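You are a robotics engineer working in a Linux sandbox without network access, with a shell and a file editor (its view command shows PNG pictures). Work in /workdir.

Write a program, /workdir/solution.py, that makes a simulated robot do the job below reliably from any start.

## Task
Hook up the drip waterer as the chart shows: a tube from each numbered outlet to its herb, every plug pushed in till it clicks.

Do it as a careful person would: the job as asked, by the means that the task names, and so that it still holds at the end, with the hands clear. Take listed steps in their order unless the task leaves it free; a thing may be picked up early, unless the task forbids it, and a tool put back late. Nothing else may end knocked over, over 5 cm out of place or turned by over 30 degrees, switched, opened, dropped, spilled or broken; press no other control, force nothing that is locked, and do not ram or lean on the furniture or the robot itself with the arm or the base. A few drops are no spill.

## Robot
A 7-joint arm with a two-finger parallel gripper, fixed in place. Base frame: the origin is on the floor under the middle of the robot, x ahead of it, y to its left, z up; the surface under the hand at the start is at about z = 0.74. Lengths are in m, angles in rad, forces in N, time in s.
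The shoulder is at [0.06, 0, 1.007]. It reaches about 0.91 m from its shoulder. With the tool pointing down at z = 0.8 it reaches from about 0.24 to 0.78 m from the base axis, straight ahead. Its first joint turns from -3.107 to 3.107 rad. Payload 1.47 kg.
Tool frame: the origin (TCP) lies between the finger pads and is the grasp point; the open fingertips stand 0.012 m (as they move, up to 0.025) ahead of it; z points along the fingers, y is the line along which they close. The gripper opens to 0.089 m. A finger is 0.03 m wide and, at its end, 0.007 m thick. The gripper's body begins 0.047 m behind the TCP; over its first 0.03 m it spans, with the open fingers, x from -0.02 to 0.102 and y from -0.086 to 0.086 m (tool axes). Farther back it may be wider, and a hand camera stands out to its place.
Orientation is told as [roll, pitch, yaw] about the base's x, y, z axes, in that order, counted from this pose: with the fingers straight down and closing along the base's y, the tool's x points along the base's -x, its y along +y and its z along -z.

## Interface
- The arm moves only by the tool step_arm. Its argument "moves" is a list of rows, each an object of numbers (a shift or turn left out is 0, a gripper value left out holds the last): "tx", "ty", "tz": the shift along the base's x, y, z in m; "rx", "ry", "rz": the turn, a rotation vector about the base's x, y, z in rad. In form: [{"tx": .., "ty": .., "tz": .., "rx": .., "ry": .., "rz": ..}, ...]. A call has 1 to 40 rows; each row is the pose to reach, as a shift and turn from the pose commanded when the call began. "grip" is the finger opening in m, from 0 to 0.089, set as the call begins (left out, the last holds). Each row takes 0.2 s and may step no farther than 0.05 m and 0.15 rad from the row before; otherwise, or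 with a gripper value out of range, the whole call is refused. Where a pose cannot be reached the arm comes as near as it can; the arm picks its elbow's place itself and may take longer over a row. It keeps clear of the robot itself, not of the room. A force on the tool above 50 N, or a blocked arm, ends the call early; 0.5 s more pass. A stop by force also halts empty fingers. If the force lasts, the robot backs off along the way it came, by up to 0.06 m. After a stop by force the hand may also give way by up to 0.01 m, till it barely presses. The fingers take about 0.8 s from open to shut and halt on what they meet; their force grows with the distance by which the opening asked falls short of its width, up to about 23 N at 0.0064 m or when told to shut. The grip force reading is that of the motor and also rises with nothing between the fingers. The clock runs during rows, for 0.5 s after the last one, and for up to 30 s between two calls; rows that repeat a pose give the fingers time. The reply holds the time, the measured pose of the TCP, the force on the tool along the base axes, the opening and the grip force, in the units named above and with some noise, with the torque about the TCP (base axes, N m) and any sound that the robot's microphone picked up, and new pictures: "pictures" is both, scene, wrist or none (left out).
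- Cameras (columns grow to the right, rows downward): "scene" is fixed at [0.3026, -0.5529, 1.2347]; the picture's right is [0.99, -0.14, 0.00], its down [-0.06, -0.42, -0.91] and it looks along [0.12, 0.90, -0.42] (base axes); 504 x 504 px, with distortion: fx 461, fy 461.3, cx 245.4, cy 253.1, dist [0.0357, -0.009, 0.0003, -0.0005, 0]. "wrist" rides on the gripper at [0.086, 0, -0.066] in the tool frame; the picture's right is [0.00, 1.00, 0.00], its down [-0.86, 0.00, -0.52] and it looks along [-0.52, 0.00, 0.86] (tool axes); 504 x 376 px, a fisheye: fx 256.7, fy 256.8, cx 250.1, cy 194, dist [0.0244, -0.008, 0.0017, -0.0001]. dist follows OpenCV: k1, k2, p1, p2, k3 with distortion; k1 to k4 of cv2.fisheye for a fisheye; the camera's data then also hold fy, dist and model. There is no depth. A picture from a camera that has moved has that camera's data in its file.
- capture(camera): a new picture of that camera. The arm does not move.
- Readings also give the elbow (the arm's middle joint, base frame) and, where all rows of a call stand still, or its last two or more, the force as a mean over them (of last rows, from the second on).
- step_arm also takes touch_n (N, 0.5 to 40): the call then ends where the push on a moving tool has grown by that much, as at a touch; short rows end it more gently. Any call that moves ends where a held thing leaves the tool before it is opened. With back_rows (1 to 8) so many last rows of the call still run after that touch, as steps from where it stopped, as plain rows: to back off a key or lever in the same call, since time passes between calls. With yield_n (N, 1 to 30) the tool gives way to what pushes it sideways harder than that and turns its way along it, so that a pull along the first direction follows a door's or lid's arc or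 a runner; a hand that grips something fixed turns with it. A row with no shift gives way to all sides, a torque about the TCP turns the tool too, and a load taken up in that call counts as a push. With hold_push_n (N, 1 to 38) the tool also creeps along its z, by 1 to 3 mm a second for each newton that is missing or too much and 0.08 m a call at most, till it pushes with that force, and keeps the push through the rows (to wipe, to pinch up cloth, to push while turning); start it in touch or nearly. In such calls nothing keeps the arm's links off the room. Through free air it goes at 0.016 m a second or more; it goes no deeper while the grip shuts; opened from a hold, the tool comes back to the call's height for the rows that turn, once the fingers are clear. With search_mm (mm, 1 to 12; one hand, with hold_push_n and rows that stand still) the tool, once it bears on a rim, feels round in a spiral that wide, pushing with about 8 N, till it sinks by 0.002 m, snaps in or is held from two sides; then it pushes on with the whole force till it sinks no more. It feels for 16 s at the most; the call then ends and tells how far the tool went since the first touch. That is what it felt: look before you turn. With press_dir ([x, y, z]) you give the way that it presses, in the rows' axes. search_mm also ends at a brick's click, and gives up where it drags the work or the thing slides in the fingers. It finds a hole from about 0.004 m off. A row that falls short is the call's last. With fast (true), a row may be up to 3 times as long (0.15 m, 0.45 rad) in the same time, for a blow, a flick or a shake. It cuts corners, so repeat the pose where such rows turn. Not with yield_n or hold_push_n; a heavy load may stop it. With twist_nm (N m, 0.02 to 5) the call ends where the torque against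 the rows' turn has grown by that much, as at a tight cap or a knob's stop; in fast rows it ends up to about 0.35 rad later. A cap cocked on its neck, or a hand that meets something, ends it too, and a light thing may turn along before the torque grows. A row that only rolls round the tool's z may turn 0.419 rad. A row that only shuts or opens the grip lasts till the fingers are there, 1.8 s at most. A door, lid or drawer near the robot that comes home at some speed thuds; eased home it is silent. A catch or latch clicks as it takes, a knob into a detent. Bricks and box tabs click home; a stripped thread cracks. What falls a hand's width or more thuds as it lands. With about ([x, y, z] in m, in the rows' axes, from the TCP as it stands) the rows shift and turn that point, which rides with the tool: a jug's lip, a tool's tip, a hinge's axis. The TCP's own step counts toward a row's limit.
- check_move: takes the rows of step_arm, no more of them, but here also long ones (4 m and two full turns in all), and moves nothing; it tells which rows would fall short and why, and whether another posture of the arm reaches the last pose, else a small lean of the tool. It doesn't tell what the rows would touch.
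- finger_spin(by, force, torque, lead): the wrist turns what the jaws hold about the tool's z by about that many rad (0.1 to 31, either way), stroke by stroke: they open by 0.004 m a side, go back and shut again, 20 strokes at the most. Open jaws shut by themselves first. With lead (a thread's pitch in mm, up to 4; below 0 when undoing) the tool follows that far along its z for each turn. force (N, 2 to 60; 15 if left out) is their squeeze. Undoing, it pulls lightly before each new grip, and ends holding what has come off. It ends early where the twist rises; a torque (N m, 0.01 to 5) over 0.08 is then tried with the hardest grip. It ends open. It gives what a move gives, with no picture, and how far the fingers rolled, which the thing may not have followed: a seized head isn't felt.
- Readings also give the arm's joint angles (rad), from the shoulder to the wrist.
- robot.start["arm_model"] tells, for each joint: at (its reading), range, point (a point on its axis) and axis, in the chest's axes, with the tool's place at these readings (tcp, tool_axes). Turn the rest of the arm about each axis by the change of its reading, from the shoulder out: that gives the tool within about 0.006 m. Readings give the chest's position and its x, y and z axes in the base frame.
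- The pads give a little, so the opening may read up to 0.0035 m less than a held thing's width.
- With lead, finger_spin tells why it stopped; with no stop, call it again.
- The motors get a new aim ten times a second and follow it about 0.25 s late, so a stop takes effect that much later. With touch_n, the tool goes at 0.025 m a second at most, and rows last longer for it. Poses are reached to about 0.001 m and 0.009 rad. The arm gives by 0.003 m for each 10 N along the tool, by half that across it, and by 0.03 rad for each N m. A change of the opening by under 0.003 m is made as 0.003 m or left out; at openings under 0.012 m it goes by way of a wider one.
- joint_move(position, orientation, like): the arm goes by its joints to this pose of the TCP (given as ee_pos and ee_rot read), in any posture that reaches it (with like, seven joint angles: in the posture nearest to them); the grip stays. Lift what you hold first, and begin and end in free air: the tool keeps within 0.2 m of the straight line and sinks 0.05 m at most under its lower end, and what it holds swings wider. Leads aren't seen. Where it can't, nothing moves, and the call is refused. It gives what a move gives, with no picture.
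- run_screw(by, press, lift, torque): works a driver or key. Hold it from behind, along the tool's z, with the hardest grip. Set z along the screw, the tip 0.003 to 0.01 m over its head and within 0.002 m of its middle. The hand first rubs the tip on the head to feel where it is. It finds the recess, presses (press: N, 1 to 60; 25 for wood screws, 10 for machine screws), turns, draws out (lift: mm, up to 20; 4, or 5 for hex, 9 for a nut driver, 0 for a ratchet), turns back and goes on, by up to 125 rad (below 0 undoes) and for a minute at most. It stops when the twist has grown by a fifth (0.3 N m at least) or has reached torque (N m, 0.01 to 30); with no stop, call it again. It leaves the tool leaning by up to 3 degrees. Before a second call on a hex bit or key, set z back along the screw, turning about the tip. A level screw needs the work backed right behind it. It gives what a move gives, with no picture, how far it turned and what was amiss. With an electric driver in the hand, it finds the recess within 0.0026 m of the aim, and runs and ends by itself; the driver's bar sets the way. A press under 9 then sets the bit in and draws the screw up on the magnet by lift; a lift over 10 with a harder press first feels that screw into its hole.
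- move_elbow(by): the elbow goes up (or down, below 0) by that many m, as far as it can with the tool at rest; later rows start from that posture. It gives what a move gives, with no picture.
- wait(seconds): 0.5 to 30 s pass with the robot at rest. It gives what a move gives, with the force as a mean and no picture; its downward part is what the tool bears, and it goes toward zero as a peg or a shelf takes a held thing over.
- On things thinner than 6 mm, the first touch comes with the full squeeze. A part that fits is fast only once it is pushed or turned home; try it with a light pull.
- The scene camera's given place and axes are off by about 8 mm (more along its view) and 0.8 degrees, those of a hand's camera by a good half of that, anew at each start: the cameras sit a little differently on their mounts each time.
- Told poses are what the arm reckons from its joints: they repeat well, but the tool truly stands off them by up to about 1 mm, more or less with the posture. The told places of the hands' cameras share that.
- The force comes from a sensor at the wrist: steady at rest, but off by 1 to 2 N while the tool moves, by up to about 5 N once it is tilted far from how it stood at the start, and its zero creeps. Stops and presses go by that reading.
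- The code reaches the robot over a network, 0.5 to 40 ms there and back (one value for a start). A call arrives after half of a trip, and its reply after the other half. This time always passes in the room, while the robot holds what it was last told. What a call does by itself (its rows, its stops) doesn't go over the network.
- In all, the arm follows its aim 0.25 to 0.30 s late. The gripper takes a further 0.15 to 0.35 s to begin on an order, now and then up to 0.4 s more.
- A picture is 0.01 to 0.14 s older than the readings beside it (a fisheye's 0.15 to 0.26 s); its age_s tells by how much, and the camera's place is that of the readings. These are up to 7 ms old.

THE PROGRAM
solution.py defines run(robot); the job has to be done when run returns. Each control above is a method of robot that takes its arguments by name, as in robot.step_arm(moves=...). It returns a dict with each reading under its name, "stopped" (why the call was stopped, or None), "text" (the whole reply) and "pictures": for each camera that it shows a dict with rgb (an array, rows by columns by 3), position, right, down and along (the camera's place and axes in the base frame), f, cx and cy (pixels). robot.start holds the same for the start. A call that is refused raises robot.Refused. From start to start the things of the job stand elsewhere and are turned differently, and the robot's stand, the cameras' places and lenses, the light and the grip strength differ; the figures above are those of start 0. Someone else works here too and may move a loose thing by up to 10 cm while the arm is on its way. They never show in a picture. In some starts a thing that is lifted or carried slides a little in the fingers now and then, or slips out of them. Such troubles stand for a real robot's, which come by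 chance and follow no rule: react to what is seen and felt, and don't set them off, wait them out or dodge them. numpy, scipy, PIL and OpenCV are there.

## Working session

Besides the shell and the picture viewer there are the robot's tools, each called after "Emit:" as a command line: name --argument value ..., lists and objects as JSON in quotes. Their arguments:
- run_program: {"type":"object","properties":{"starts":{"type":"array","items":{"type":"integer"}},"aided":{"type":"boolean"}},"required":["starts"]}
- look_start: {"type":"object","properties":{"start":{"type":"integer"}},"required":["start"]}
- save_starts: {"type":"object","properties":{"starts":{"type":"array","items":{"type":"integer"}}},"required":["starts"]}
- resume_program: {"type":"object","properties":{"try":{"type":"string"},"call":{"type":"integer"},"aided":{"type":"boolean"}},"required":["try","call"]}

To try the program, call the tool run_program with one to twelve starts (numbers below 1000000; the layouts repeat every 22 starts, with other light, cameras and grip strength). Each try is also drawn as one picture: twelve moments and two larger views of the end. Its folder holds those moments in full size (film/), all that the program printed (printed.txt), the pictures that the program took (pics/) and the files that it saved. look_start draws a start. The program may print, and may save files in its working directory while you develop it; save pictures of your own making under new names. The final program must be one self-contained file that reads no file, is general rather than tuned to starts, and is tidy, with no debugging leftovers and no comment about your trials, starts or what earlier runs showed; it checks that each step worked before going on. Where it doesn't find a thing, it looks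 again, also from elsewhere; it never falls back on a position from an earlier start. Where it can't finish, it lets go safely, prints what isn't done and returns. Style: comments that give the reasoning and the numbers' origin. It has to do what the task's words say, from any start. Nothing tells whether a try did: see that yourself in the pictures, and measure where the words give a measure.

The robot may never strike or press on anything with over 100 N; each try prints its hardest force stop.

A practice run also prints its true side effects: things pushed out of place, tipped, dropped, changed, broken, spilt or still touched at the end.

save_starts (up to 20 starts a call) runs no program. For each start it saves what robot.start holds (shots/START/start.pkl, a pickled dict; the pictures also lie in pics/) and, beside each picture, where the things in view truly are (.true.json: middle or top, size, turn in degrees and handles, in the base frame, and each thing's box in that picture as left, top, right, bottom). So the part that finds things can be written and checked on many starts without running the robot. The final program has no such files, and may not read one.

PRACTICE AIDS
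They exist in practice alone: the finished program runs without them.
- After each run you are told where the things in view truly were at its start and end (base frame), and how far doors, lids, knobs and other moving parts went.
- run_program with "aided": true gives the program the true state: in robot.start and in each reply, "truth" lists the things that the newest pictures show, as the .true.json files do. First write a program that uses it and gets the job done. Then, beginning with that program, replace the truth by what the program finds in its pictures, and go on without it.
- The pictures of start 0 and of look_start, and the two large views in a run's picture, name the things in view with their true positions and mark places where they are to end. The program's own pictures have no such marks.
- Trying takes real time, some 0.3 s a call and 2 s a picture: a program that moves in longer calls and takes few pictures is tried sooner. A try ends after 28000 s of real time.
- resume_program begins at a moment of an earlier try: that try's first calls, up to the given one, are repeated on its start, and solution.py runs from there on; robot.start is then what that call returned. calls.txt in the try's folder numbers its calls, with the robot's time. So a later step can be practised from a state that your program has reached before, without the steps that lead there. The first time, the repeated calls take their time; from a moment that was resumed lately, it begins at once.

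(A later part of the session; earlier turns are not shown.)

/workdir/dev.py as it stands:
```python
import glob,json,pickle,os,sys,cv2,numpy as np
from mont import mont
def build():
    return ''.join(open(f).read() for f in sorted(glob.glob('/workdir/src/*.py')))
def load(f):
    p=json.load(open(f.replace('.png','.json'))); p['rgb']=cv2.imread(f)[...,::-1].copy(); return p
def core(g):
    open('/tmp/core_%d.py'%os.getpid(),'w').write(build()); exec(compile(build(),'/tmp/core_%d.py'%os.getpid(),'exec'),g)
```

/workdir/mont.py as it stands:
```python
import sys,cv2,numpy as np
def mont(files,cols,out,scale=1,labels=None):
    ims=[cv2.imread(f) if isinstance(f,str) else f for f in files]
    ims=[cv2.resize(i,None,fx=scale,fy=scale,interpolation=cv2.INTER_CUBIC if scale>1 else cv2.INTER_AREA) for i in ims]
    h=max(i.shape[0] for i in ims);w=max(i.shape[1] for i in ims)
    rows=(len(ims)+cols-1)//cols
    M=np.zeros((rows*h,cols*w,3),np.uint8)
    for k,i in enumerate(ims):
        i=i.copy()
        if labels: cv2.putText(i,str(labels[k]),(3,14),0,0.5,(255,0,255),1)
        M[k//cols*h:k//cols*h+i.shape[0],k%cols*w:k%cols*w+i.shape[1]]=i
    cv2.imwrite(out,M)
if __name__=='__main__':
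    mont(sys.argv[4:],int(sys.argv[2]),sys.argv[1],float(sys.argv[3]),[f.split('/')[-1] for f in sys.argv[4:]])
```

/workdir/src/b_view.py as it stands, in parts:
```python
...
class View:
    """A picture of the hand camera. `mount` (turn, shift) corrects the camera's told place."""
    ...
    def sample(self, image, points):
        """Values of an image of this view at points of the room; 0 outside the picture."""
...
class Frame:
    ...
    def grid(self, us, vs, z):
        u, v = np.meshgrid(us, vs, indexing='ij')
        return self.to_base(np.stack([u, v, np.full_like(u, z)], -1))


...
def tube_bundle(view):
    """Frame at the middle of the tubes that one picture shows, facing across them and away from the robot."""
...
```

Emit:
run_program --starts '[33,34,35,36,37,38,39,40,41,42,43]'

```text
start 33: the program ran to its end; ended at 36 s after 14 calls; force stops 0; side effects: none; picture: runs/014_start33/film.png
truly, at the start (base frame, m): drip tube middle [0.39, 0.233, 0.743]; tube plug middle [0.386, 0.532, 0.747], turned 0.0 degrees; tube plug middle [0.393, -0.065, 0.747], turned -179.0 degrees; drip tube middle [0.427, 0.225, 0.744]; tube plug middle [0.434, 0.522, 0.747], turned 178.0 degrees; tube plug middle [0.46, -0.07, 0.748], turned 0.0 degrees; drip tube middle [0.465, 0.163, 0.743]; tube plug middle [0.473, 0.461, 0.747], turned -2.0 degrees; tube plug middle [0.432, -0.133, 0.747], turned 168.0 degrees; drip tube middle [0.518, 0.236, 0.743]; tube plug middle [0.516, 0.535, 0.747], turned 0.0 degrees; tube plug middle [0.52, -0.062, 0.747], turned -179.0 degrees; drip tube middle [0.568, 0.161, 0.743]; tube plug middle [0.579, 0.459, 0.747], turned -3.0 degrees; tube plug middle [0.556, -0.137, 0.747], turned 178.0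 degrees
truly, at the end (base frame, m): drip tube middle [0.39, 0.233, 0.743]; tube plug middle [0.386, 0.532, 0.747], turned 0.0 degrees; tube plug middle [0.393, -0.065, 0.747], turned -179.0 degrees; drip tube middle [0.427, 0.225, 0.744]; tube plug middle [0.434, 0.522, 0.747], turned 178.0 degrees; tube plug middle [0.46, -0.07, 0.748], turned 0.0 degrees; drip tube middle [0.465, 0.163, 0.743]; tube plug middle [0.473, 0.461, 0.747], turned -2.0 degrees; tube plug middle [0.432, -0.133, 0.747], turned 168.0 degrees; drip tube middle [0.518, 0.236, 0.743]; tube plug middle [0.516, 0.535, 0.747], turned 0.0 degrees; tube plug middle [0.52, -0.062, 0.747], turned -179.0 degrees; drip tube middle [0.568, 0.161, 0.743]; tube plug middle [0.579, 0.459, 0.747], turned -3.0 degrees; tube plug middle [0.556, -0.137, 0.747], turned 178.0 degrees; drip waterer middle [0.693, 0.26, 0.816], turned -92.0 degrees

start 34: the program ran to its end; ended at 36 s after 14 calls; force stops 0; side effects: none; picture: runs/014_start34/film.png
truly, at the start (base frame, m): drip tube middle [0.342, 0.259, 0.743]; tube plug middle [0.349, 0.557, 0.747], turned -2.0 degrees; tube plug middle [0.335, -0.04, 0.747], turned 179.0 degrees; drip tube middle [0.445, 0.315, 0.743]; tube plug middle [0.484, 0.61, 0.747], turned -5.0 degrees; tube plug middle [0.403, 0.02, 0.747], turned 178.0 degrees; drip tube middle [0.517, 0.088, 0.745]; tube plug middle [0.474, 0.383, 0.747], turned 7.0 degrees; tube plug middle [0.547, -0.209, 0.747], turned -175.0 degrees; drip tube middle [0.442, 0.294, 0.747]; tube plug middle [0.4, 0.589, 0.747], turned 8.0 degrees; tube plug middle [0.451, -0.004, 0.747], turned 178.0 degrees; drip tube middle [0.518, 0.271, 0.743]; tube plug middle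 [0.525, 0.569, 0.747], turned -2.0 degrees; tube plug middle [0.487, -0.024, 0.747], turned -16.0 degrees
truly, at the end (base frame, m): drip tube middle [0.342, 0.259, 0.743]; tube plug middle [0.349, 0.557, 0.747], turned -2.0 degrees; tube plug middle [0.335, -0.04, 0.747], turned 179.0 degrees; drip tube middle [0.445, 0.315, 0.743]; tube plug middle [0.484, 0.61, 0.747], turned -5.0 degrees; tube plug middle [0.403, 0.02, 0.747], turned 178.0 degrees; drip tube middle [0.517, 0.088, 0.745]; tube plug middle [0.474, 0.383, 0.747], turned 7.0 degrees; tube plug middle [0.547, -0.209, 0.747], turned -175.0 degrees; drip tube middle [0.442, 0.294, 0.747]; tube plug middle [0.4, 0.589, 0.747], turned 8.0 degrees; tube plug middle [0.451, -0.004, 0.747], turned 178.0 degrees; drip tube middle [0.518, 0.271, 0.743]; tube plug middle [0.525, 0.569, 0.747], turned -2.0 degrees; tube plug middle [0.487, -0.024, 0.747], turned -16.0 degrees; drip waterer middle [0.681, 0.261, 0.816], turned -94.0 degrees

start 35: the program ran to its end; ended at 36 s after 14 calls; force stops 0; side effects: none; picture: runs/014_start35/film.png
truly, at the start (base frame, m): drip tube middle [0.349, 0.117, 0.743]; tube plug middle [0.363, 0.415, 0.747], turned -3.0 degrees; tube plug middle [0.335, -0.181, 0.747], turned 178.0 degrees; drip tube middle [0.483, 0.164, 0.743]; tube plug middle [0.494, 0.462, 0.747], turned 1.0 degrees; tube plug middle [0.461, -0.134, 0.747], turned 175.0 degrees; drip tube middle [0.399, 0.195, 0.744]; tube plug middle [0.444, 0.49, 0.748], turned -35.0 degrees; tube plug middle [0.364, -0.102, 0.747], turned 172.0 degrees; drip tube middle [0.44, 0.344, 0.743]; tube plug middle [0.421, 0.642, 0.747], turned 3.0 degrees; tube plug middle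 [0.454, 0.046, 0.747], turned -176.0 degrees; drip tube middle [0.466, 0.262, 0.745]; tube plug middle [0.449, 0.559, 0.747], turned 6.0 degrees; tube plug middle [0.516, -0.03, 0.748], turned -154.0 degrees
truly, at the end (base frame, m): drip tube middle [0.349, 0.117, 0.743]; tube plug middle [0.363, 0.415, 0.747], turned -3.0 degrees; tube plug middle [0.335, -0.181, 0.747], turned 178.0 degrees; drip tube middle [0.483, 0.164, 0.743]; tube plug middle [0.494, 0.462, 0.747], turned 1.0 degrees; tube plug middle [0.461, -0.134, 0.747], turned 175.0 degrees; drip tube middle [0.399, 0.195, 0.744]; tube plug middle [0.444, 0.49, 0.748], turned -35.0 degrees; tube plug middle [0.364, -0.102, 0.747], turned 172.0 degrees; drip tube middle [0.44, 0.344, 0.743]; tube plug middle [0.421, 0.642, 0.747], turned 3.0 degrees; tube plug middle [0.454, 0.046, 0.747], turned -176.0 degrees; drip tube middle [0.466, 0.262, 0.745]; tube plug middle [0.449, 0.559, 0.747], turned 6.0 degrees; tube plug middle [0.516, -0.03, 0.748], turned -154.0 degrees; drip waterer middle [0.681, 0.314, 0.816], turned -89.0 degrees

start 36: the program ran to its end; ended at 38 s after 14 calls; force stops 0; side effects: none; picture: runs/014_start36/film.png
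truly, at the start (base frame, m): drip tube middle [0.354, 0.122, 0.746]; tube plug middle [0.467, 0.389, 0.747], turned -38.0 degrees; tube plug middle [0.335, -0.17, 0.747], turned -175.0 degrees; drip tube middle [0.313, 0.209, 0.746]; tube plug middle [0.298, 0.501, 0.747], turned 7.0 degrees; tube plug middle [0.227, -0.062, 0.73], turned 151.0 degrees; drip tube middle [0.363, 0.24, 0.743]; tube plug middle [0.364, 0.539, 0.747], turned 0.0 degrees; tube plug middle [0.363, -0.058, 0.747], turned -180.0 degrees; drip tube middle [0.501, 0.31, 0.746]; tube plug middle [0.438, 0.6, 0.747], turned -167.0 degrees; tube plug middle [0.521, 0.016, 0.747], turned -5.0 degrees; drip tube middle [0.524, 0.139, 0.745]; tube plug middle [0.512, 0.436, 0.747], turned -175.0 degrees; tube plug middle [0.495, -0.155, 0.748], turned -35.0 degrees; drip waterer middle [0.62, 0.259, 0.816], turned -88.0 degrees
truly, at the end (base frame, m): drip tube middle [0.354, 0.122, 0.746]; tube plug middle [0.467, 0.389, 0.747], turned -38.0 degrees; tube plug middle [0.335, -0.17, 0.747], turned -175.0 degrees; drip tube middle [0.313, 0.209, 0.746]; tube plug middle [0.298, 0.501, 0.747], turned 7.0 degrees; tube plug middle [0.227, -0.062, 0.73], turned 151.0 degrees; drip tube middle [0.363, 0.24, 0.743]; tube plug middle [0.364, 0.539, 0.747], turned 0.0 degrees; tube plug middle [0.363, -0.058, 0.747], turned -180.0 degrees; drip tube middle [0.501, 0.31, 0.746]; tube plug middle [0.438, 0.6, 0.747], turned -167.0 degrees; tube plug middle [0.521, 0.016, 0.747], turned -5.0 degrees; drip tube middle [0.524, 0.139, 0.745]; tube plug middle [0.512, 0.436, 0.747], turned -175.0 degrees; tube plug middle [0.495, -0.155, 0.748], turned -35.0 degrees; drip waterer middle [0.62, 0.259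, 0.816], turned -88.0 degrees

start 37: the program ran to its end; ended at 35 s after 14 calls; force stops 0; side effects: none; picture: runs/014_start37/film.png
truly, at the start (base frame, m): drip tube middle [0.295, 0.403, 0.743]; tube plug middle [0.294, 0.701, 0.747], turned 0.0 degrees; tube plug middle [0.297, 0.104, 0.747], turned -179.0 degrees; drip tube middle [0.443, 0.475, 0.745]; tube plug middle [0.401, 0.771, 0.748], turned 9.0 degrees; tube plug middle [0.507, 0.186, 0.748], turned -117.0 degrees; drip tube middle [0.373, 0.291, 0.743]; tube plug middle [0.387, 0.589, 0.747], turned -3.0 degrees; tube plug middle [0.359, -0.007, 0.747], turned 178.0 degrees; drip tube middle [0.43, 0.246, 0.743]; tube plug middle [0.422, 0.544, 0.748], turned 2.0 degrees; tube plug middle [0.438, -0.053, 0.747], turned -178.0 degrees; drip tube middle [0.475, 0.304, 0.743]; tube plug middle [0.462, 0.602, 0.747], turned 3.0 degrees; tube plug middle [0.487, 0.006, 0.747], turned -177.0 degrees
truly, at the end (base frame, m): drip tube middle [0.295, 0.403, 0.743]; tube plug middle [0.294, 0.701, 0.747], turned 0.0 degrees; tube plug middle [0.297, 0.104, 0.747], turned -179.0 degrees; drip tube middle [0.443, 0.475, 0.745]; tube plug middle [0.401, 0.771, 0.748], turned 9.0 degrees; tube plug middle [0.507, 0.186, 0.748], turned -117.0 degrees; drip tube middle [0.373, 0.291, 0.743]; tube plug middle [0.387, 0.589, 0.747], turned -3.0 degrees; tube plug middle [0.359, -0.007, 0.747], turned 178.0 degrees; drip tube middle [0.43, 0.246, 0.743]; tube plug middle [0.422, 0.544, 0.748], turned 2.0 degrees; tube plug middle [0.438, -0.053, 0.747], turned -178.0 degrees; drip tube middle [0.475, 0.304, 0.743]; tube plug middle [0.462, 0.602, 0.747], turned 3.0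 degrees; tube plug middle [0.487, 0.006, 0.747], turned -177.0 degrees; drip waterer middle [0.612, 0.412, 0.816], turned -91.0 degrees

start 38: the program ran to its end; ended at 33 s after 13 calls; force stops 0; side effects: none; picture: runs/014_start38/film.png
truly, at the start (base frame, m): drip tube middle [0.23, -0.267, 0.743]; tube plug middle [0.521, -0.201, 0.747], turned -79.0 degrees; tube plug middle [-0.061, -0.328, 0.747], turned 99.0 degrees; drip tube middle [0.451, -0.249, 0.745]; tube plug middle [0.747, -0.285, 0.747], turned 85.0 degrees; tube plug middle [0.171, -0.16, 0.747], turned -120.0 degrees; drip tube middle [0.339, -0.289, 0.745]; tube plug middle [0.631, -0.35, 0.747], turned 73.0 degrees; tube plug middle [0.044, -0.244, 0.747], turned -99.0 degrees; drip tube middle [0.412, -0.383, 0.743]; tube plug middle [0.711, -0.377, 0.747], turned -91.0 degrees; tube plug middle [0.114, -0.388, 0.747], turned -93.0 degrees; drip tube middle [0.27, -0.386, 0.745]; tube plug middle [0.566, -0.423, 0.747], turned 79.0 degrees; tube plug middle [-0.027, -0.373, 0.747], turned -91.0 degrees; long herb box middle [0.037, -0.509, 0.826], turned 175.0 degrees
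truly, at the end (base frame, m): drip tube middle [0.23, -0.267, 0.743]; tube plug middle [0.521, -0.201, 0.747], turned -79.0 degrees; tube plug middle [-0.061, -0.328, 0.747], turned 99.0 degrees; drip tube middle [0.451, -0.249, 0.745]; tube plug middle [0.747, -0.285, 0.747], turned 85.0 degrees; tube plug middle [0.171, -0.16, 0.747], turned -120.0 degrees; drip tube middle [0.339, -0.289, 0.745]; tube plug middle [0.631, -0.35, 0.747], turned 73.0 degrees; tube plug middle [0.044, -0.244, 0.747], turned -99.0 degrees; drip tube middle [0.412, -0.383, 0.743]; tube plug middle [0.711, -0.377, 0.747], turned -91.0 degrees; tube plug middle [0.114, -0.388, 0.747], turned -93.0 degrees; drip tube middle [0.27, -0.386, 0.745]; tube plug middle [0.566, -0.423, 0.747], turned 79.0 degrees; tube plug middle [-0.027, -0.373, 0.747], turned -91.0 degrees; drip waterer middle [0.357, -0.488, 0.816], turned -174.0 degrees

start 39: the program ran to its end; ended at 34 s after 13 calls; force stops 0; side effects: none; picture: runs/014_start39/film.png
truly, at the start (base frame, m): drip tube middle [0.268, -0.261, 0.745]; tube plug middle [0.557, -0.189, 0.747], turned -79.0 degrees; tube plug middle [-0.022, -0.331, 0.747], turned 105.0 degrees; drip tube middle [0.486, -0.332, 0.746]; tube plug middle [0.784, -0.336, 0.747], turned -90.0 degrees; tube plug middle [0.19, -0.352, 0.748], turned 112.0 degrees; drip tube middle [0.347, -0.244, 0.743]; tube plug middle [0.643, -0.271, 0.747], turned -91.0 degrees; tube plug middle [0.05, -0.241, 0.747], turned 96.0 degrees; drip tube middle [0.386, -0.374, 0.745]; tube plug middle [0.682, -0.398, 0.747], turned -86.0 degrees; tube plug middle [0.093, -0.322, 0.747], turned 83.0 degrees; drip tube middle [0.475, -0.341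, 0.743]; tube plug middle [0.767, -0.284, 0.747], turned -83.0 degrees; tube plug middle [0.184, -0.404, 0.747], turned -82.0 degrees
truly, at the end (base frame, m): drip tube middle [0.268, -0.261, 0.745]; tube plug middle [0.557, -0.189, 0.747], turned -79.0 degrees; tube plug middle [-0.022, -0.331, 0.747], turned 105.0 degrees; drip tube middle [0.486, -0.332, 0.746]; tube plug middle [0.784, -0.336, 0.747], turned -90.0 degrees; tube plug middle [0.19, -0.352, 0.748], turned 112.0 degrees; drip tube middle [0.347, -0.244, 0.743]; tube plug middle [0.643, -0.271, 0.747], turned -91.0 degrees; tube plug middle [0.05, -0.241, 0.747], turned 96.0 degrees; drip tube middle [0.386, -0.374, 0.745]; tube plug middle [0.682, -0.398, 0.747], turned -86.0 degrees; drip tube middle [0.475, -0.341, 0.743]; tube plug middle [0.767, -0.284, 0.747], turned -83.0 degrees; drip waterer middle [0.399, -0.52, 0.816], turned -175.0 degrees; watering chart middle [0.369, -0.756, 0.946], turned -177.0 degrees; short herb box middle [0.653, -0.525, 0.826], turned -178.0 degrees

start 40: the program ran to its end; ended at 36 s after 14 calls; force stops 0; side effects: none; picture: runs/014_start40/film.png
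truly, at the start (base frame, m): drip tube middle [0.295, 0.192, 0.743]; tube plug middle [0.296, 0.491, 0.747], turned -1.0 degrees; tube plug middle [0.293, -0.106, 0.747], turned -180.0 degrees; drip tube middle [0.354, 0.329, 0.743]; tube plug middle [0.346, 0.627, 0.747], turned 1.0 degrees; tube plug middle [0.362, 0.03, 0.747], turned -178.0 degrees; drip tube middle [0.453, 0.173, 0.747]; tube plug middle [0.535, 0.459, 0.747], turned 165.0 degrees; tube plug middle [0.422, -0.118, 0.747], turned 7.0 degrees; drip tube middle [0.463, 0.312, 0.743]; tube plug middle [0.437, 0.609, 0.747], turned 4.0 degrees; tube plug middle [0.479, 0.015, 0.747], turned 177.0 degrees; drip tube middle [0.437, 0.199, 0.745]; tube plug middle [0.506, 0.473, 0.748], turned -47.0 degrees; tube plug middle [0.475, -0.091, 0.747], turned -168.0 degrees
truly, at the end (base frame, m): drip tube middle [0.295, 0.192, 0.743]; tube plug middle [0.296, 0.491, 0.747], turned -1.0 degrees; tube plug middle [0.293, -0.106, 0.747], turned -180.0 degrees; drip tube middle [0.354, 0.329, 0.743]; tube plug middle [0.346, 0.627, 0.747], turned 1.0 degrees; tube plug middle [0.362, 0.03, 0.747], turned -178.0 degrees; drip tube middle [0.453, 0.173, 0.747]; tube plug middle [0.535, 0.459, 0.747], turned 165.0 degrees; tube plug middle [0.422, -0.118, 0.747], turned 7.0 degrees; drip tube middle [0.463, 0.312, 0.743]; tube plug middle [0.437, 0.609, 0.747], turned 4.0 degrees; tube plug middle [0.479, 0.015, 0.747], turned 177.0 degrees; drip tube middle [0.437, 0.199, 0.745]; tube plug middle [0.506, 0.473, 0.748], turned -47.0 degrees; tube plug middle [0.475, -0.091, 0.747], turned -168.0 degrees; drip waterer middle [0.63, 0.314, 0.816], turned -88.0 degrees

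start 41: the program ran to its end; ended at 34 s after 13 calls; force stops 0; side effects: none; picture: runs/014_start41/film.png
truly, at the start (base frame, m): drip tube middle [0.253, -0.198, 0.743]; tube plug middle [0.551, -0.205, 0.747], turned -92.0 degrees; tube plug middle [-0.046, -0.191, 0.747], turned 89.0 degrees; drip tube middle [0.353, -0.234, 0.743]; tube plug middle [0.651, -0.212, 0.747], turned -86.0 degrees; tube plug middle [0.055, -0.255, 0.747], turned 95.0 degrees; drip tube middle [0.205, -0.29, 0.743]; tube plug middle [0.503, -0.269, 0.747], turned -86.0 degrees; tube plug middle [-0.092, -0.312, 0.747], turned 95.0 degrees; drip tube middle [0.324, -0.308, 0.743]; tube plug middle [0.622, -0.3, 0.747], turned -89.0 degrees; tube plug middle [0.026, -0.317, 0.747], turned 92.0 degrees; drip tube middle [0.268, -0.348, 0.743]; tube plug middle [0.567, -0.343, 0.747], turned -89.0 degrees; tube plug middle [-0.03, -0.354, 0.747], turned 91.0 degrees; drip waterer middle [0.349, -0.537, 0.816], turned -180.0 degrees
truly, at the end (base frame, m): drip tube middle [0.253, -0.198, 0.743]; tube plug middle [0.551, -0.205, 0.747], turned -92.0 degrees; tube plug middle [-0.046, -0.191, 0.747], turned 89.0 degrees; drip tube middle [0.353, -0.234, 0.743]; tube plug middle [0.651, -0.212, 0.747], turned -86.0 degrees; tube plug middle [0.055, -0.255, 0.747], turned 95.0 degrees; drip tube middle [0.205, -0.29, 0.743]; tube plug middle [0.503, -0.269, 0.747], turned -86.0 degrees; tube plug middle [-0.092, -0.312, 0.747], turned 95.0 degrees; drip tube middle [0.324, -0.308, 0.743]; tube plug middle [0.622, -0.3, 0.747], turned -89.0 degrees; tube plug middle [0.026, -0.317, 0.747], turned 92.0 degrees; drip tube middle [0.268, -0.348,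 0.743]; tube plug middle [0.567, -0.343, 0.747], turned -89.0 degrees; tube plug middle [-0.03, -0.354, 0.747], turned 91.0 degrees; drip waterer middle [0.349, -0.537, 0.816], turned -180.0 degrees

start 42: the program ran to its end; ended at 37 s after 14 calls; force stops 0; side effects: none; picture: runs/014_start42/film.png
truly, at the start (base frame, m): drip tube middle [0.344, 0.207, 0.743]; tube plug middle [0.33, 0.505, 0.747], turned 2.0 degrees; tube plug middle [0.358, -0.091, 0.747], turned -177.0 degrees; drip tube middle [0.377, 0.308, 0.744]; tube plug middle [0.369, 0.606, 0.747], turned 2.0 degrees; tube plug middle [0.383, 0.009, 0.747], turned -179.0 degrees; drip tube middle [0.461, 0.402, 0.745]; tube plug middle [0.519, 0.694, 0.748], turned -23.0 degrees; tube plug middle [0.4, 0.11, 0.748], turned -173.0 degrees; drip tube middle [0.471, 0.23, 0.743]; tube plug middle [0.454, 0.528, 0.747], turned 2.0 degrees; tube plug middle [0.484, -0.068, 0.747], turned -178.0 degrees; drip tube middle [0.471, 0.311, 0.748]; tube plug middle [0.454, 0.602, 0.748], turned 13.0 degrees; tube plug middle [0.381, 0.036, 0.758], turned 143.0 degrees
truly, at the end (base frame, m): drip tube middle [0.344, 0.207, 0.743]; tube plug middle [0.33, 0.505, 0.747], turned 2.0 degrees; tube plug middle [0.358, -0.091, 0.747], turned -177.0 degrees; drip tube middle [0.377, 0.308, 0.744]; tube plug middle [0.369, 0.606, 0.747], turned 2.0 degrees; tube plug middle [0.383, 0.009, 0.747], turned -179.0 degrees; drip tube middle [0.461, 0.402, 0.745]; tube plug middle [0.519, 0.694, 0.748], turned -23.0 degrees; tube plug middle [0.4, 0.11, 0.748], turned -173.0 degrees; drip tube middle [0.471, 0.23, 0.743]; tube plug middle [0.454, 0.528, 0.747], turned 2.0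 degrees; tube plug middle [0.484, -0.068, 0.747], turned -178.0 degrees; drip tube middle [0.471, 0.311, 0.748]; tube plug middle [0.454, 0.602, 0.748], turned 13.0 degrees; tube plug middle [0.381, 0.036, 0.758], turned 143.0 degrees; drip waterer middle [0.674, 0.353, 0.816], turned -92.0 degrees

start 43: the program ran to its end; ended at 37 s after 14 calls; force stops 0; side effects: none; picture: runs/014_start43/film.png
truly, at the start (base frame, m): drip tube middle [0.299, 0.206, 0.745]; tube plug middle [0.367, 0.492, 0.75], turned -145.0 degrees; tube plug middle [0.293, -0.09, 0.747], turned -1.0 degrees; drip tube middle [0.263, 0.279, 0.743]; tube plug middle [0.255, 0.577, 0.747], turned -2.0 degrees; tube plug middle [0.274, -0.02, 0.747], turned -179.0 degrees; drip tube middle [0.365, 0.181, 0.744]; tube plug middle [0.344, 0.478, 0.747], turned -175.0 degrees; tube plug middle [0.418, -0.111, 0.747], turned 16.0 degrees; drip tube middle [0.391, 0.257, 0.746]; tube plug middle [0.451, 0.545, 0.748], turned -35.0 degrees; tube plug middle [0.327, -0.03, 0.748], turned 167.0 degrees; drip tube middle [0.406, 0.331, 0.743]; tube plug middle [0.342, 0.62, 0.747], turned 18.0 degrees; tube plug middle [0.423, 0.035, 0.747], turned -178.0 degrees; drip waterer middle [0.562, 0.303, 0.816], turned -87.0 degrees
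truly, at the end (base frame, m): drip tube middle [0.299, 0.206, 0.745]; tube plug middle [0.367, 0.492, 0.75], turned -145.0 degrees; tube plug middle [0.293, -0.09, 0.747], turned -1.0 degrees; drip tube middle [0.263, 0.279, 0.743]; tube plug middle [0.255, 0.577, 0.747], turned -2.0 degrees; tube plug middle [0.274, -0.02, 0.747], turned -179.0 degrees; drip tube middle [0.365, 0.181, 0.744]; tube plug middle [0.344, 0.478, 0.747], turned -175.0 degrees; tube plug middle [0.418, -0.111, 0.747], turned 16.0 degrees; drip tube middle [0.391, 0.257, 0.746]; tube plug middle [0.451, 0.545, 0.748], turned -35.0 degrees; tube plug middle [0.327, -0.03, 0.748], turned 167.0 degrees; drip tube middle [0.406, 0.331, 0.743]; tube plug middle [0.342, 0.62, 0.747], turned 18.0 degrees; tube plug middle [0.423, 0.035, 0.747], turned -178.0 degrees; drip waterer middle [0.562, 0.303, 0.816], turned -87.0 degrees
```

```bash
cd /workdir && ls runs/014_start36 runs/014_start36/pics | head -20 && python3 mont.py v/a.png 4 1 $(ls runs/014_start36/pics/*wrist.png | tail -12)
```

```text
runs/014_start36:
calls.txt
film
film.png
log.txt
pics
printed.txt
solution.py

runs/014_start36/pics:
000_scene.json
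000_scene.png
000_wrist.json
000_wrist.png
002_wrist.json
002_wrist.png
004_wrist.json
004_wrist.png
005_wrist.json
005_wrist.png
```

View /workdir/v/a.png

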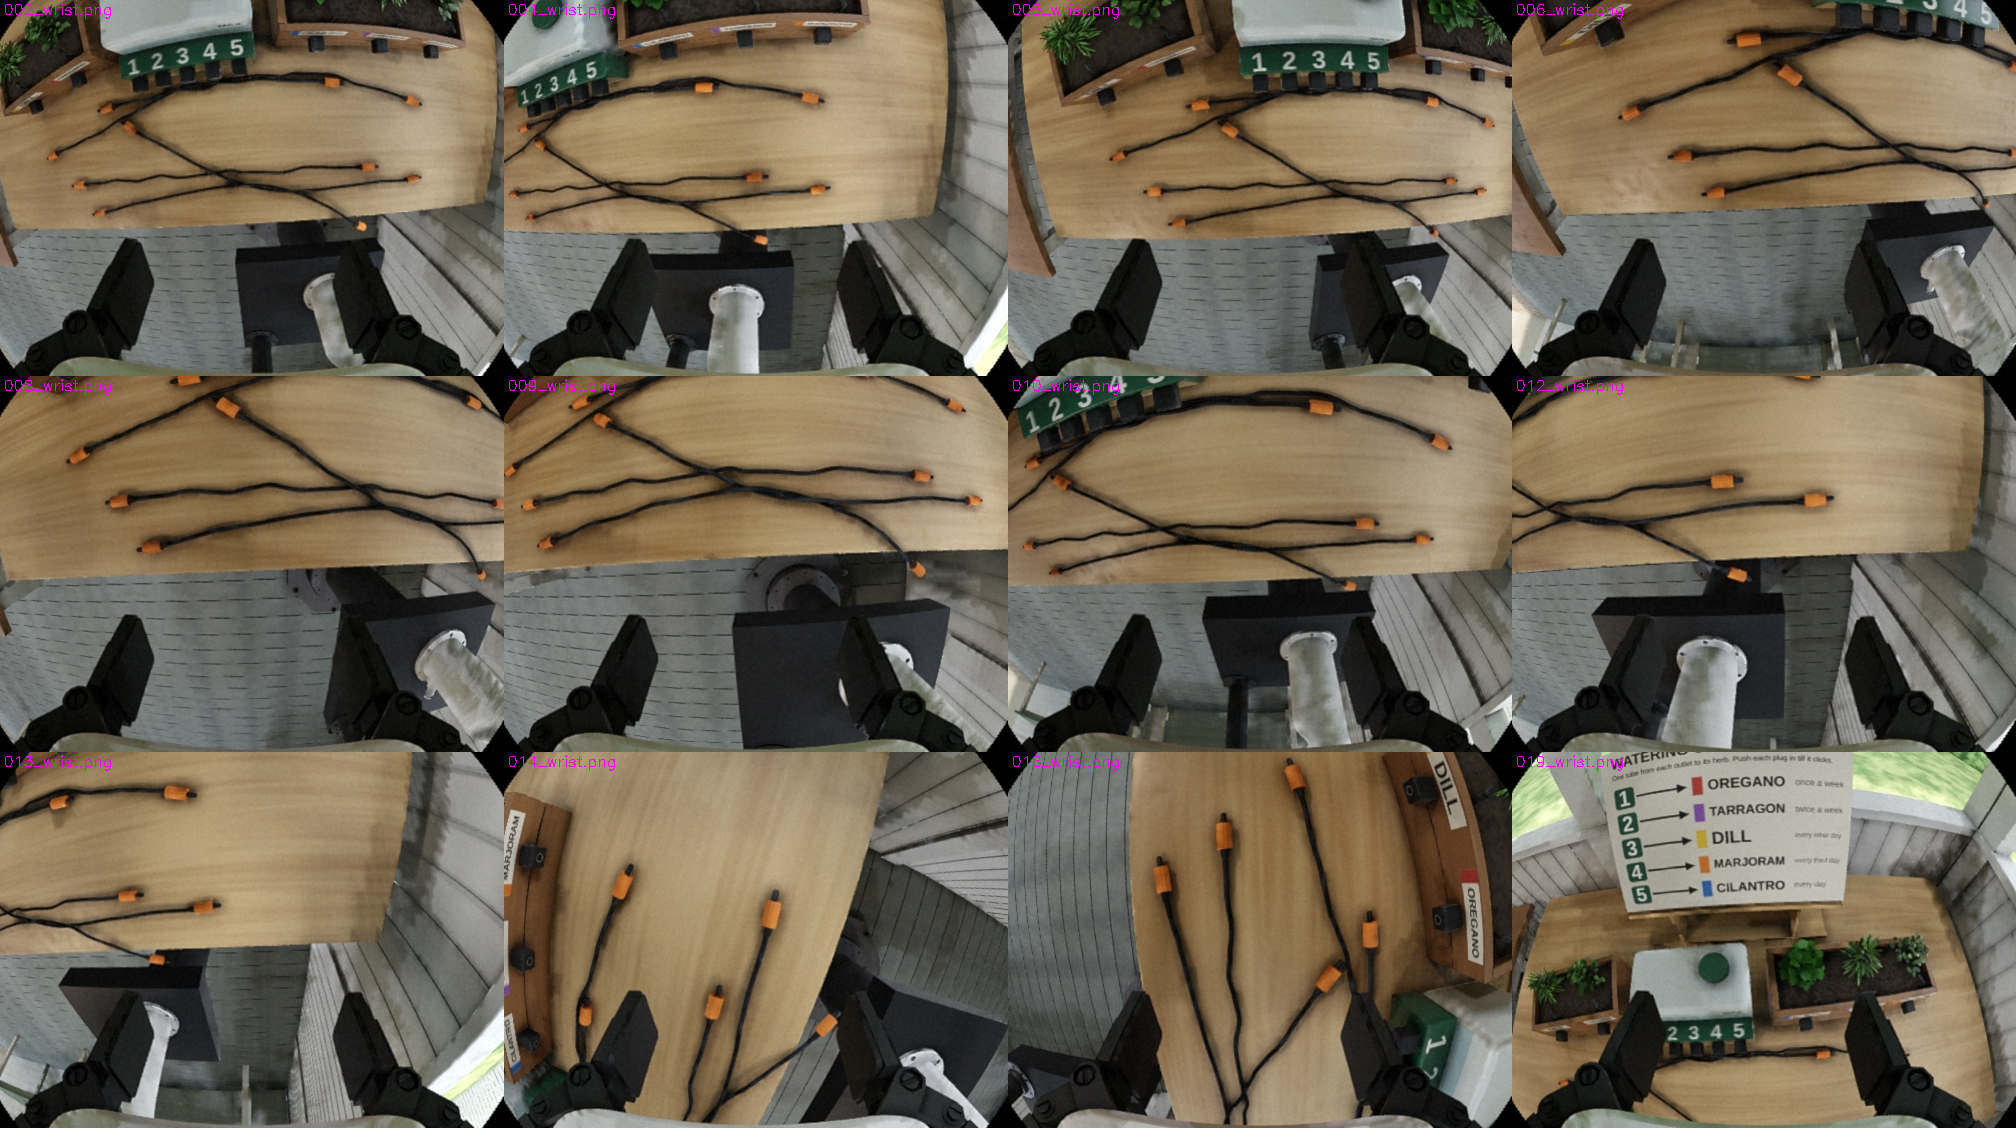

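```bash
cd /workdir && cat > t3.py <<'EOF'
from dev import *
core(globals())
out=[]
for d in sorted(glob.glob('runs/01[34]_start*')):
    s=int(d.split('start')[1]); fs=sorted(glob.glob(d+'/pics/*wrist.png'))
    v=View(load(fs[1]),np.zeros(6)); F=tube_bundle(v)
    wood=np.median(v.sample(v.rgb,F.grid(np.linspace(-.08,.08,20),np.linspace(-.3,.3,60),TABLE)).reshape(-1,3),0)
    P=[t['centre'] for c in('wrist','scene') for t in json.load(open(f'shots/{s%22}/pics/000_{c}.true.json'))['things'] if t['name']=='tube plug']
    c=v.sample(v.rgb,np.array(P)+[0,0,.004]); m=np.median(c,0)
    L=np.log((m+8)/(wood+8))
    tube=np.percentile(v.sample(v.rgb,F.grid(np.linspace(-.08,.08,80),np.linspace(-.2,.2,60),TABLE)).reshape(-1,3),3,axis=0)
    print(s,wood.round(),m.round(),tube.round(),'rg %.2f rb %.2f r %.2f'%(L[0]-L[1],L[0]-L[2],L[0]))
    if s in(24,29,33,35,38,41):
        v=View(load(fs[2]),np.zeros(6)); l=np.log((cv2.GaussianBlur(v.rgb,(0,0),.7)+8)/(wood+8))
        f=np.minimum((l[...,0]-l[...,1])/(L[0]-L[1]),(l[...,0]-l[...,2])/(L[0]-L[2]))
        out+=[v.rgb[:260,:,::-1].astype(np.uint8),cv2.cvtColor(np.clip(f[:260]*200,0,255).astype(np.uint8),cv2.COLOR_GRAY2BGR)]
mont(out,4,'v/a.png')
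EOF
python3 t3.py
```

```text
22 [130. 107.  76.] [154.  98.  56.] [32. 24. 14.] rg 0.25 rb 0.44 r 0.17
23 [107.  91.  68.] [140.  96.  61.] [14. 11.  7.] rg 0.20 rb 0.35 r 0.25
24 [126. 102.  72.] [159. 108.  59.] [25. 18. 11.] rg 0.17 rb 0.40 r 0.22
25 [143. 119.  85.] [168. 105.  57.] [23. 19. 12.] rg 0.27 rb 0.52 r 0.15
26 [138. 119.  88.] [184. 120.  70.] [24. 19. 12.] rg 0.26 rb 0.49 r 0.27
27 [131. 108.  77.] [139.  93.  47.] [21. 15.  8.] rg 0.18 rb 0.48 r 0.05
28 [126. 106.  78.] [149.  92.  46.] [26. 22. 15.] rg 0.28 rb 0.62 r 0.16
29 [163. 140. 101.] [208. 137.  78.] [33. 28. 18.] rg 0.26 rb 0.47 r 0.24
30 [130. 106.  73.] [137. 102.  65.] [37. 28. 17.] rg 0.08 rb 0.15 r 0.05
31 [154. 127.  88.] [191. 116.  58.] [33. 25. 15.] rg 0.29 rb 0.58 r 0.21
32 [174. 135.  94.] [192. 106.  49.] [47. 32. 19.] rg 0.33 rb 0.68 r 0.10
33 [151. 132.  99.] [184. 118.  59.] [41. 35. 24.] rg 0.30 rb 0.66 r 0.19
34 [132. 106.  73.] [150. 102.  61.] [28. 21. 12.] rg 0.15 rb 0.28 r 0.12
35 [180. 147. 103.] [205. 140.  80.] [42. 33. 21.] rg 0.17 rb 0.36 r 0.12
36 [148. 122.  86.] [179. 109.  57.] [34. 28. 18.] rg 0.29 rb 0.55 r 0.18
37 [124. 107.  79.] [147. 102.  61.] [29. 25. 17.] rg 0.21 rb 0.38 r 0.16
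38 [123. 103.  77.] [146.  84.  45.] [24. 19. 13.] rg 0.34 rb 0.64 r 0.16
39 [116.  96.  68.] [139.  80.  42.] [25. 19. 11.] rg 0.33 rb 0.57 r 0.17
40 [137. 120.  84.] [179. 122.  73.] [45. 39. 26.] rg 0.23 rb 0.38 r 0.25
41 [155. 134.  98.] [135.  93.  54.] [36. 29. 19.] rg 0.21 rb 0.41 r -0.13
42 [161. 133.  92.] [202. 124.  62.] [42. 35. 25.] rg 0.29 rb 0.59 r 0.22
43 [118. 102.  76.] [125.  85.  49.] [24. 20. 14.] rg 0.23 rb 0.45 r 0.06
```

View /workdir/v/a.png

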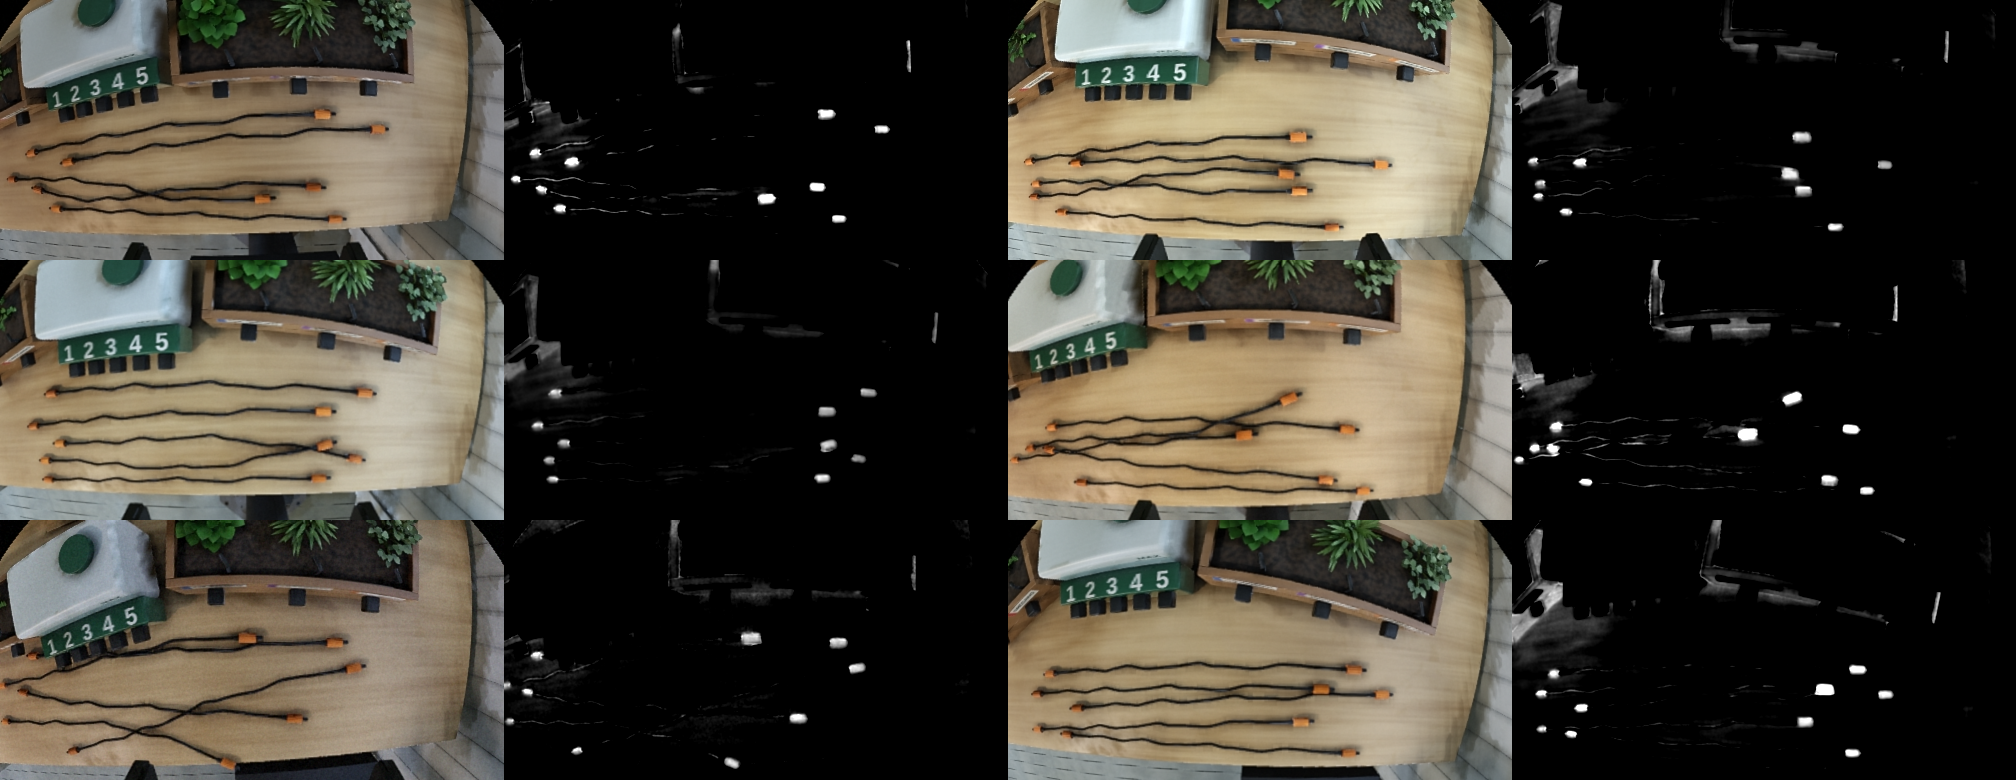

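```bash
cd /workdir && cat > t3.py <<'EOF'
from dev import *
core(globals())
out=[]
for d in sorted(glob.glob('runs/01[34]_start*')):
    s=int(d.split('start')[1]); fs=sorted(glob.glob(d+'/pics/*wrist.png'))
    V=[View(load(f),np.zeros(6)) for f in fs[1:4]]; F=tube_bundle(V[0])
    G=F.grid(np.arange(.3,0,-.0015),np.arange(.55,-.6,-.0015),SOCKET_Z+.01)
    M=np.max([v.sample(v.rgb,G) for v in V],0)
    if s in(22,24,28,31,32,36,38,39,40,41): out.append(M[...,::-1].astype(np.uint8))
mont(out,2,'v/a.png')
EOF
python3 t3.py
```

```text
(no output)
```

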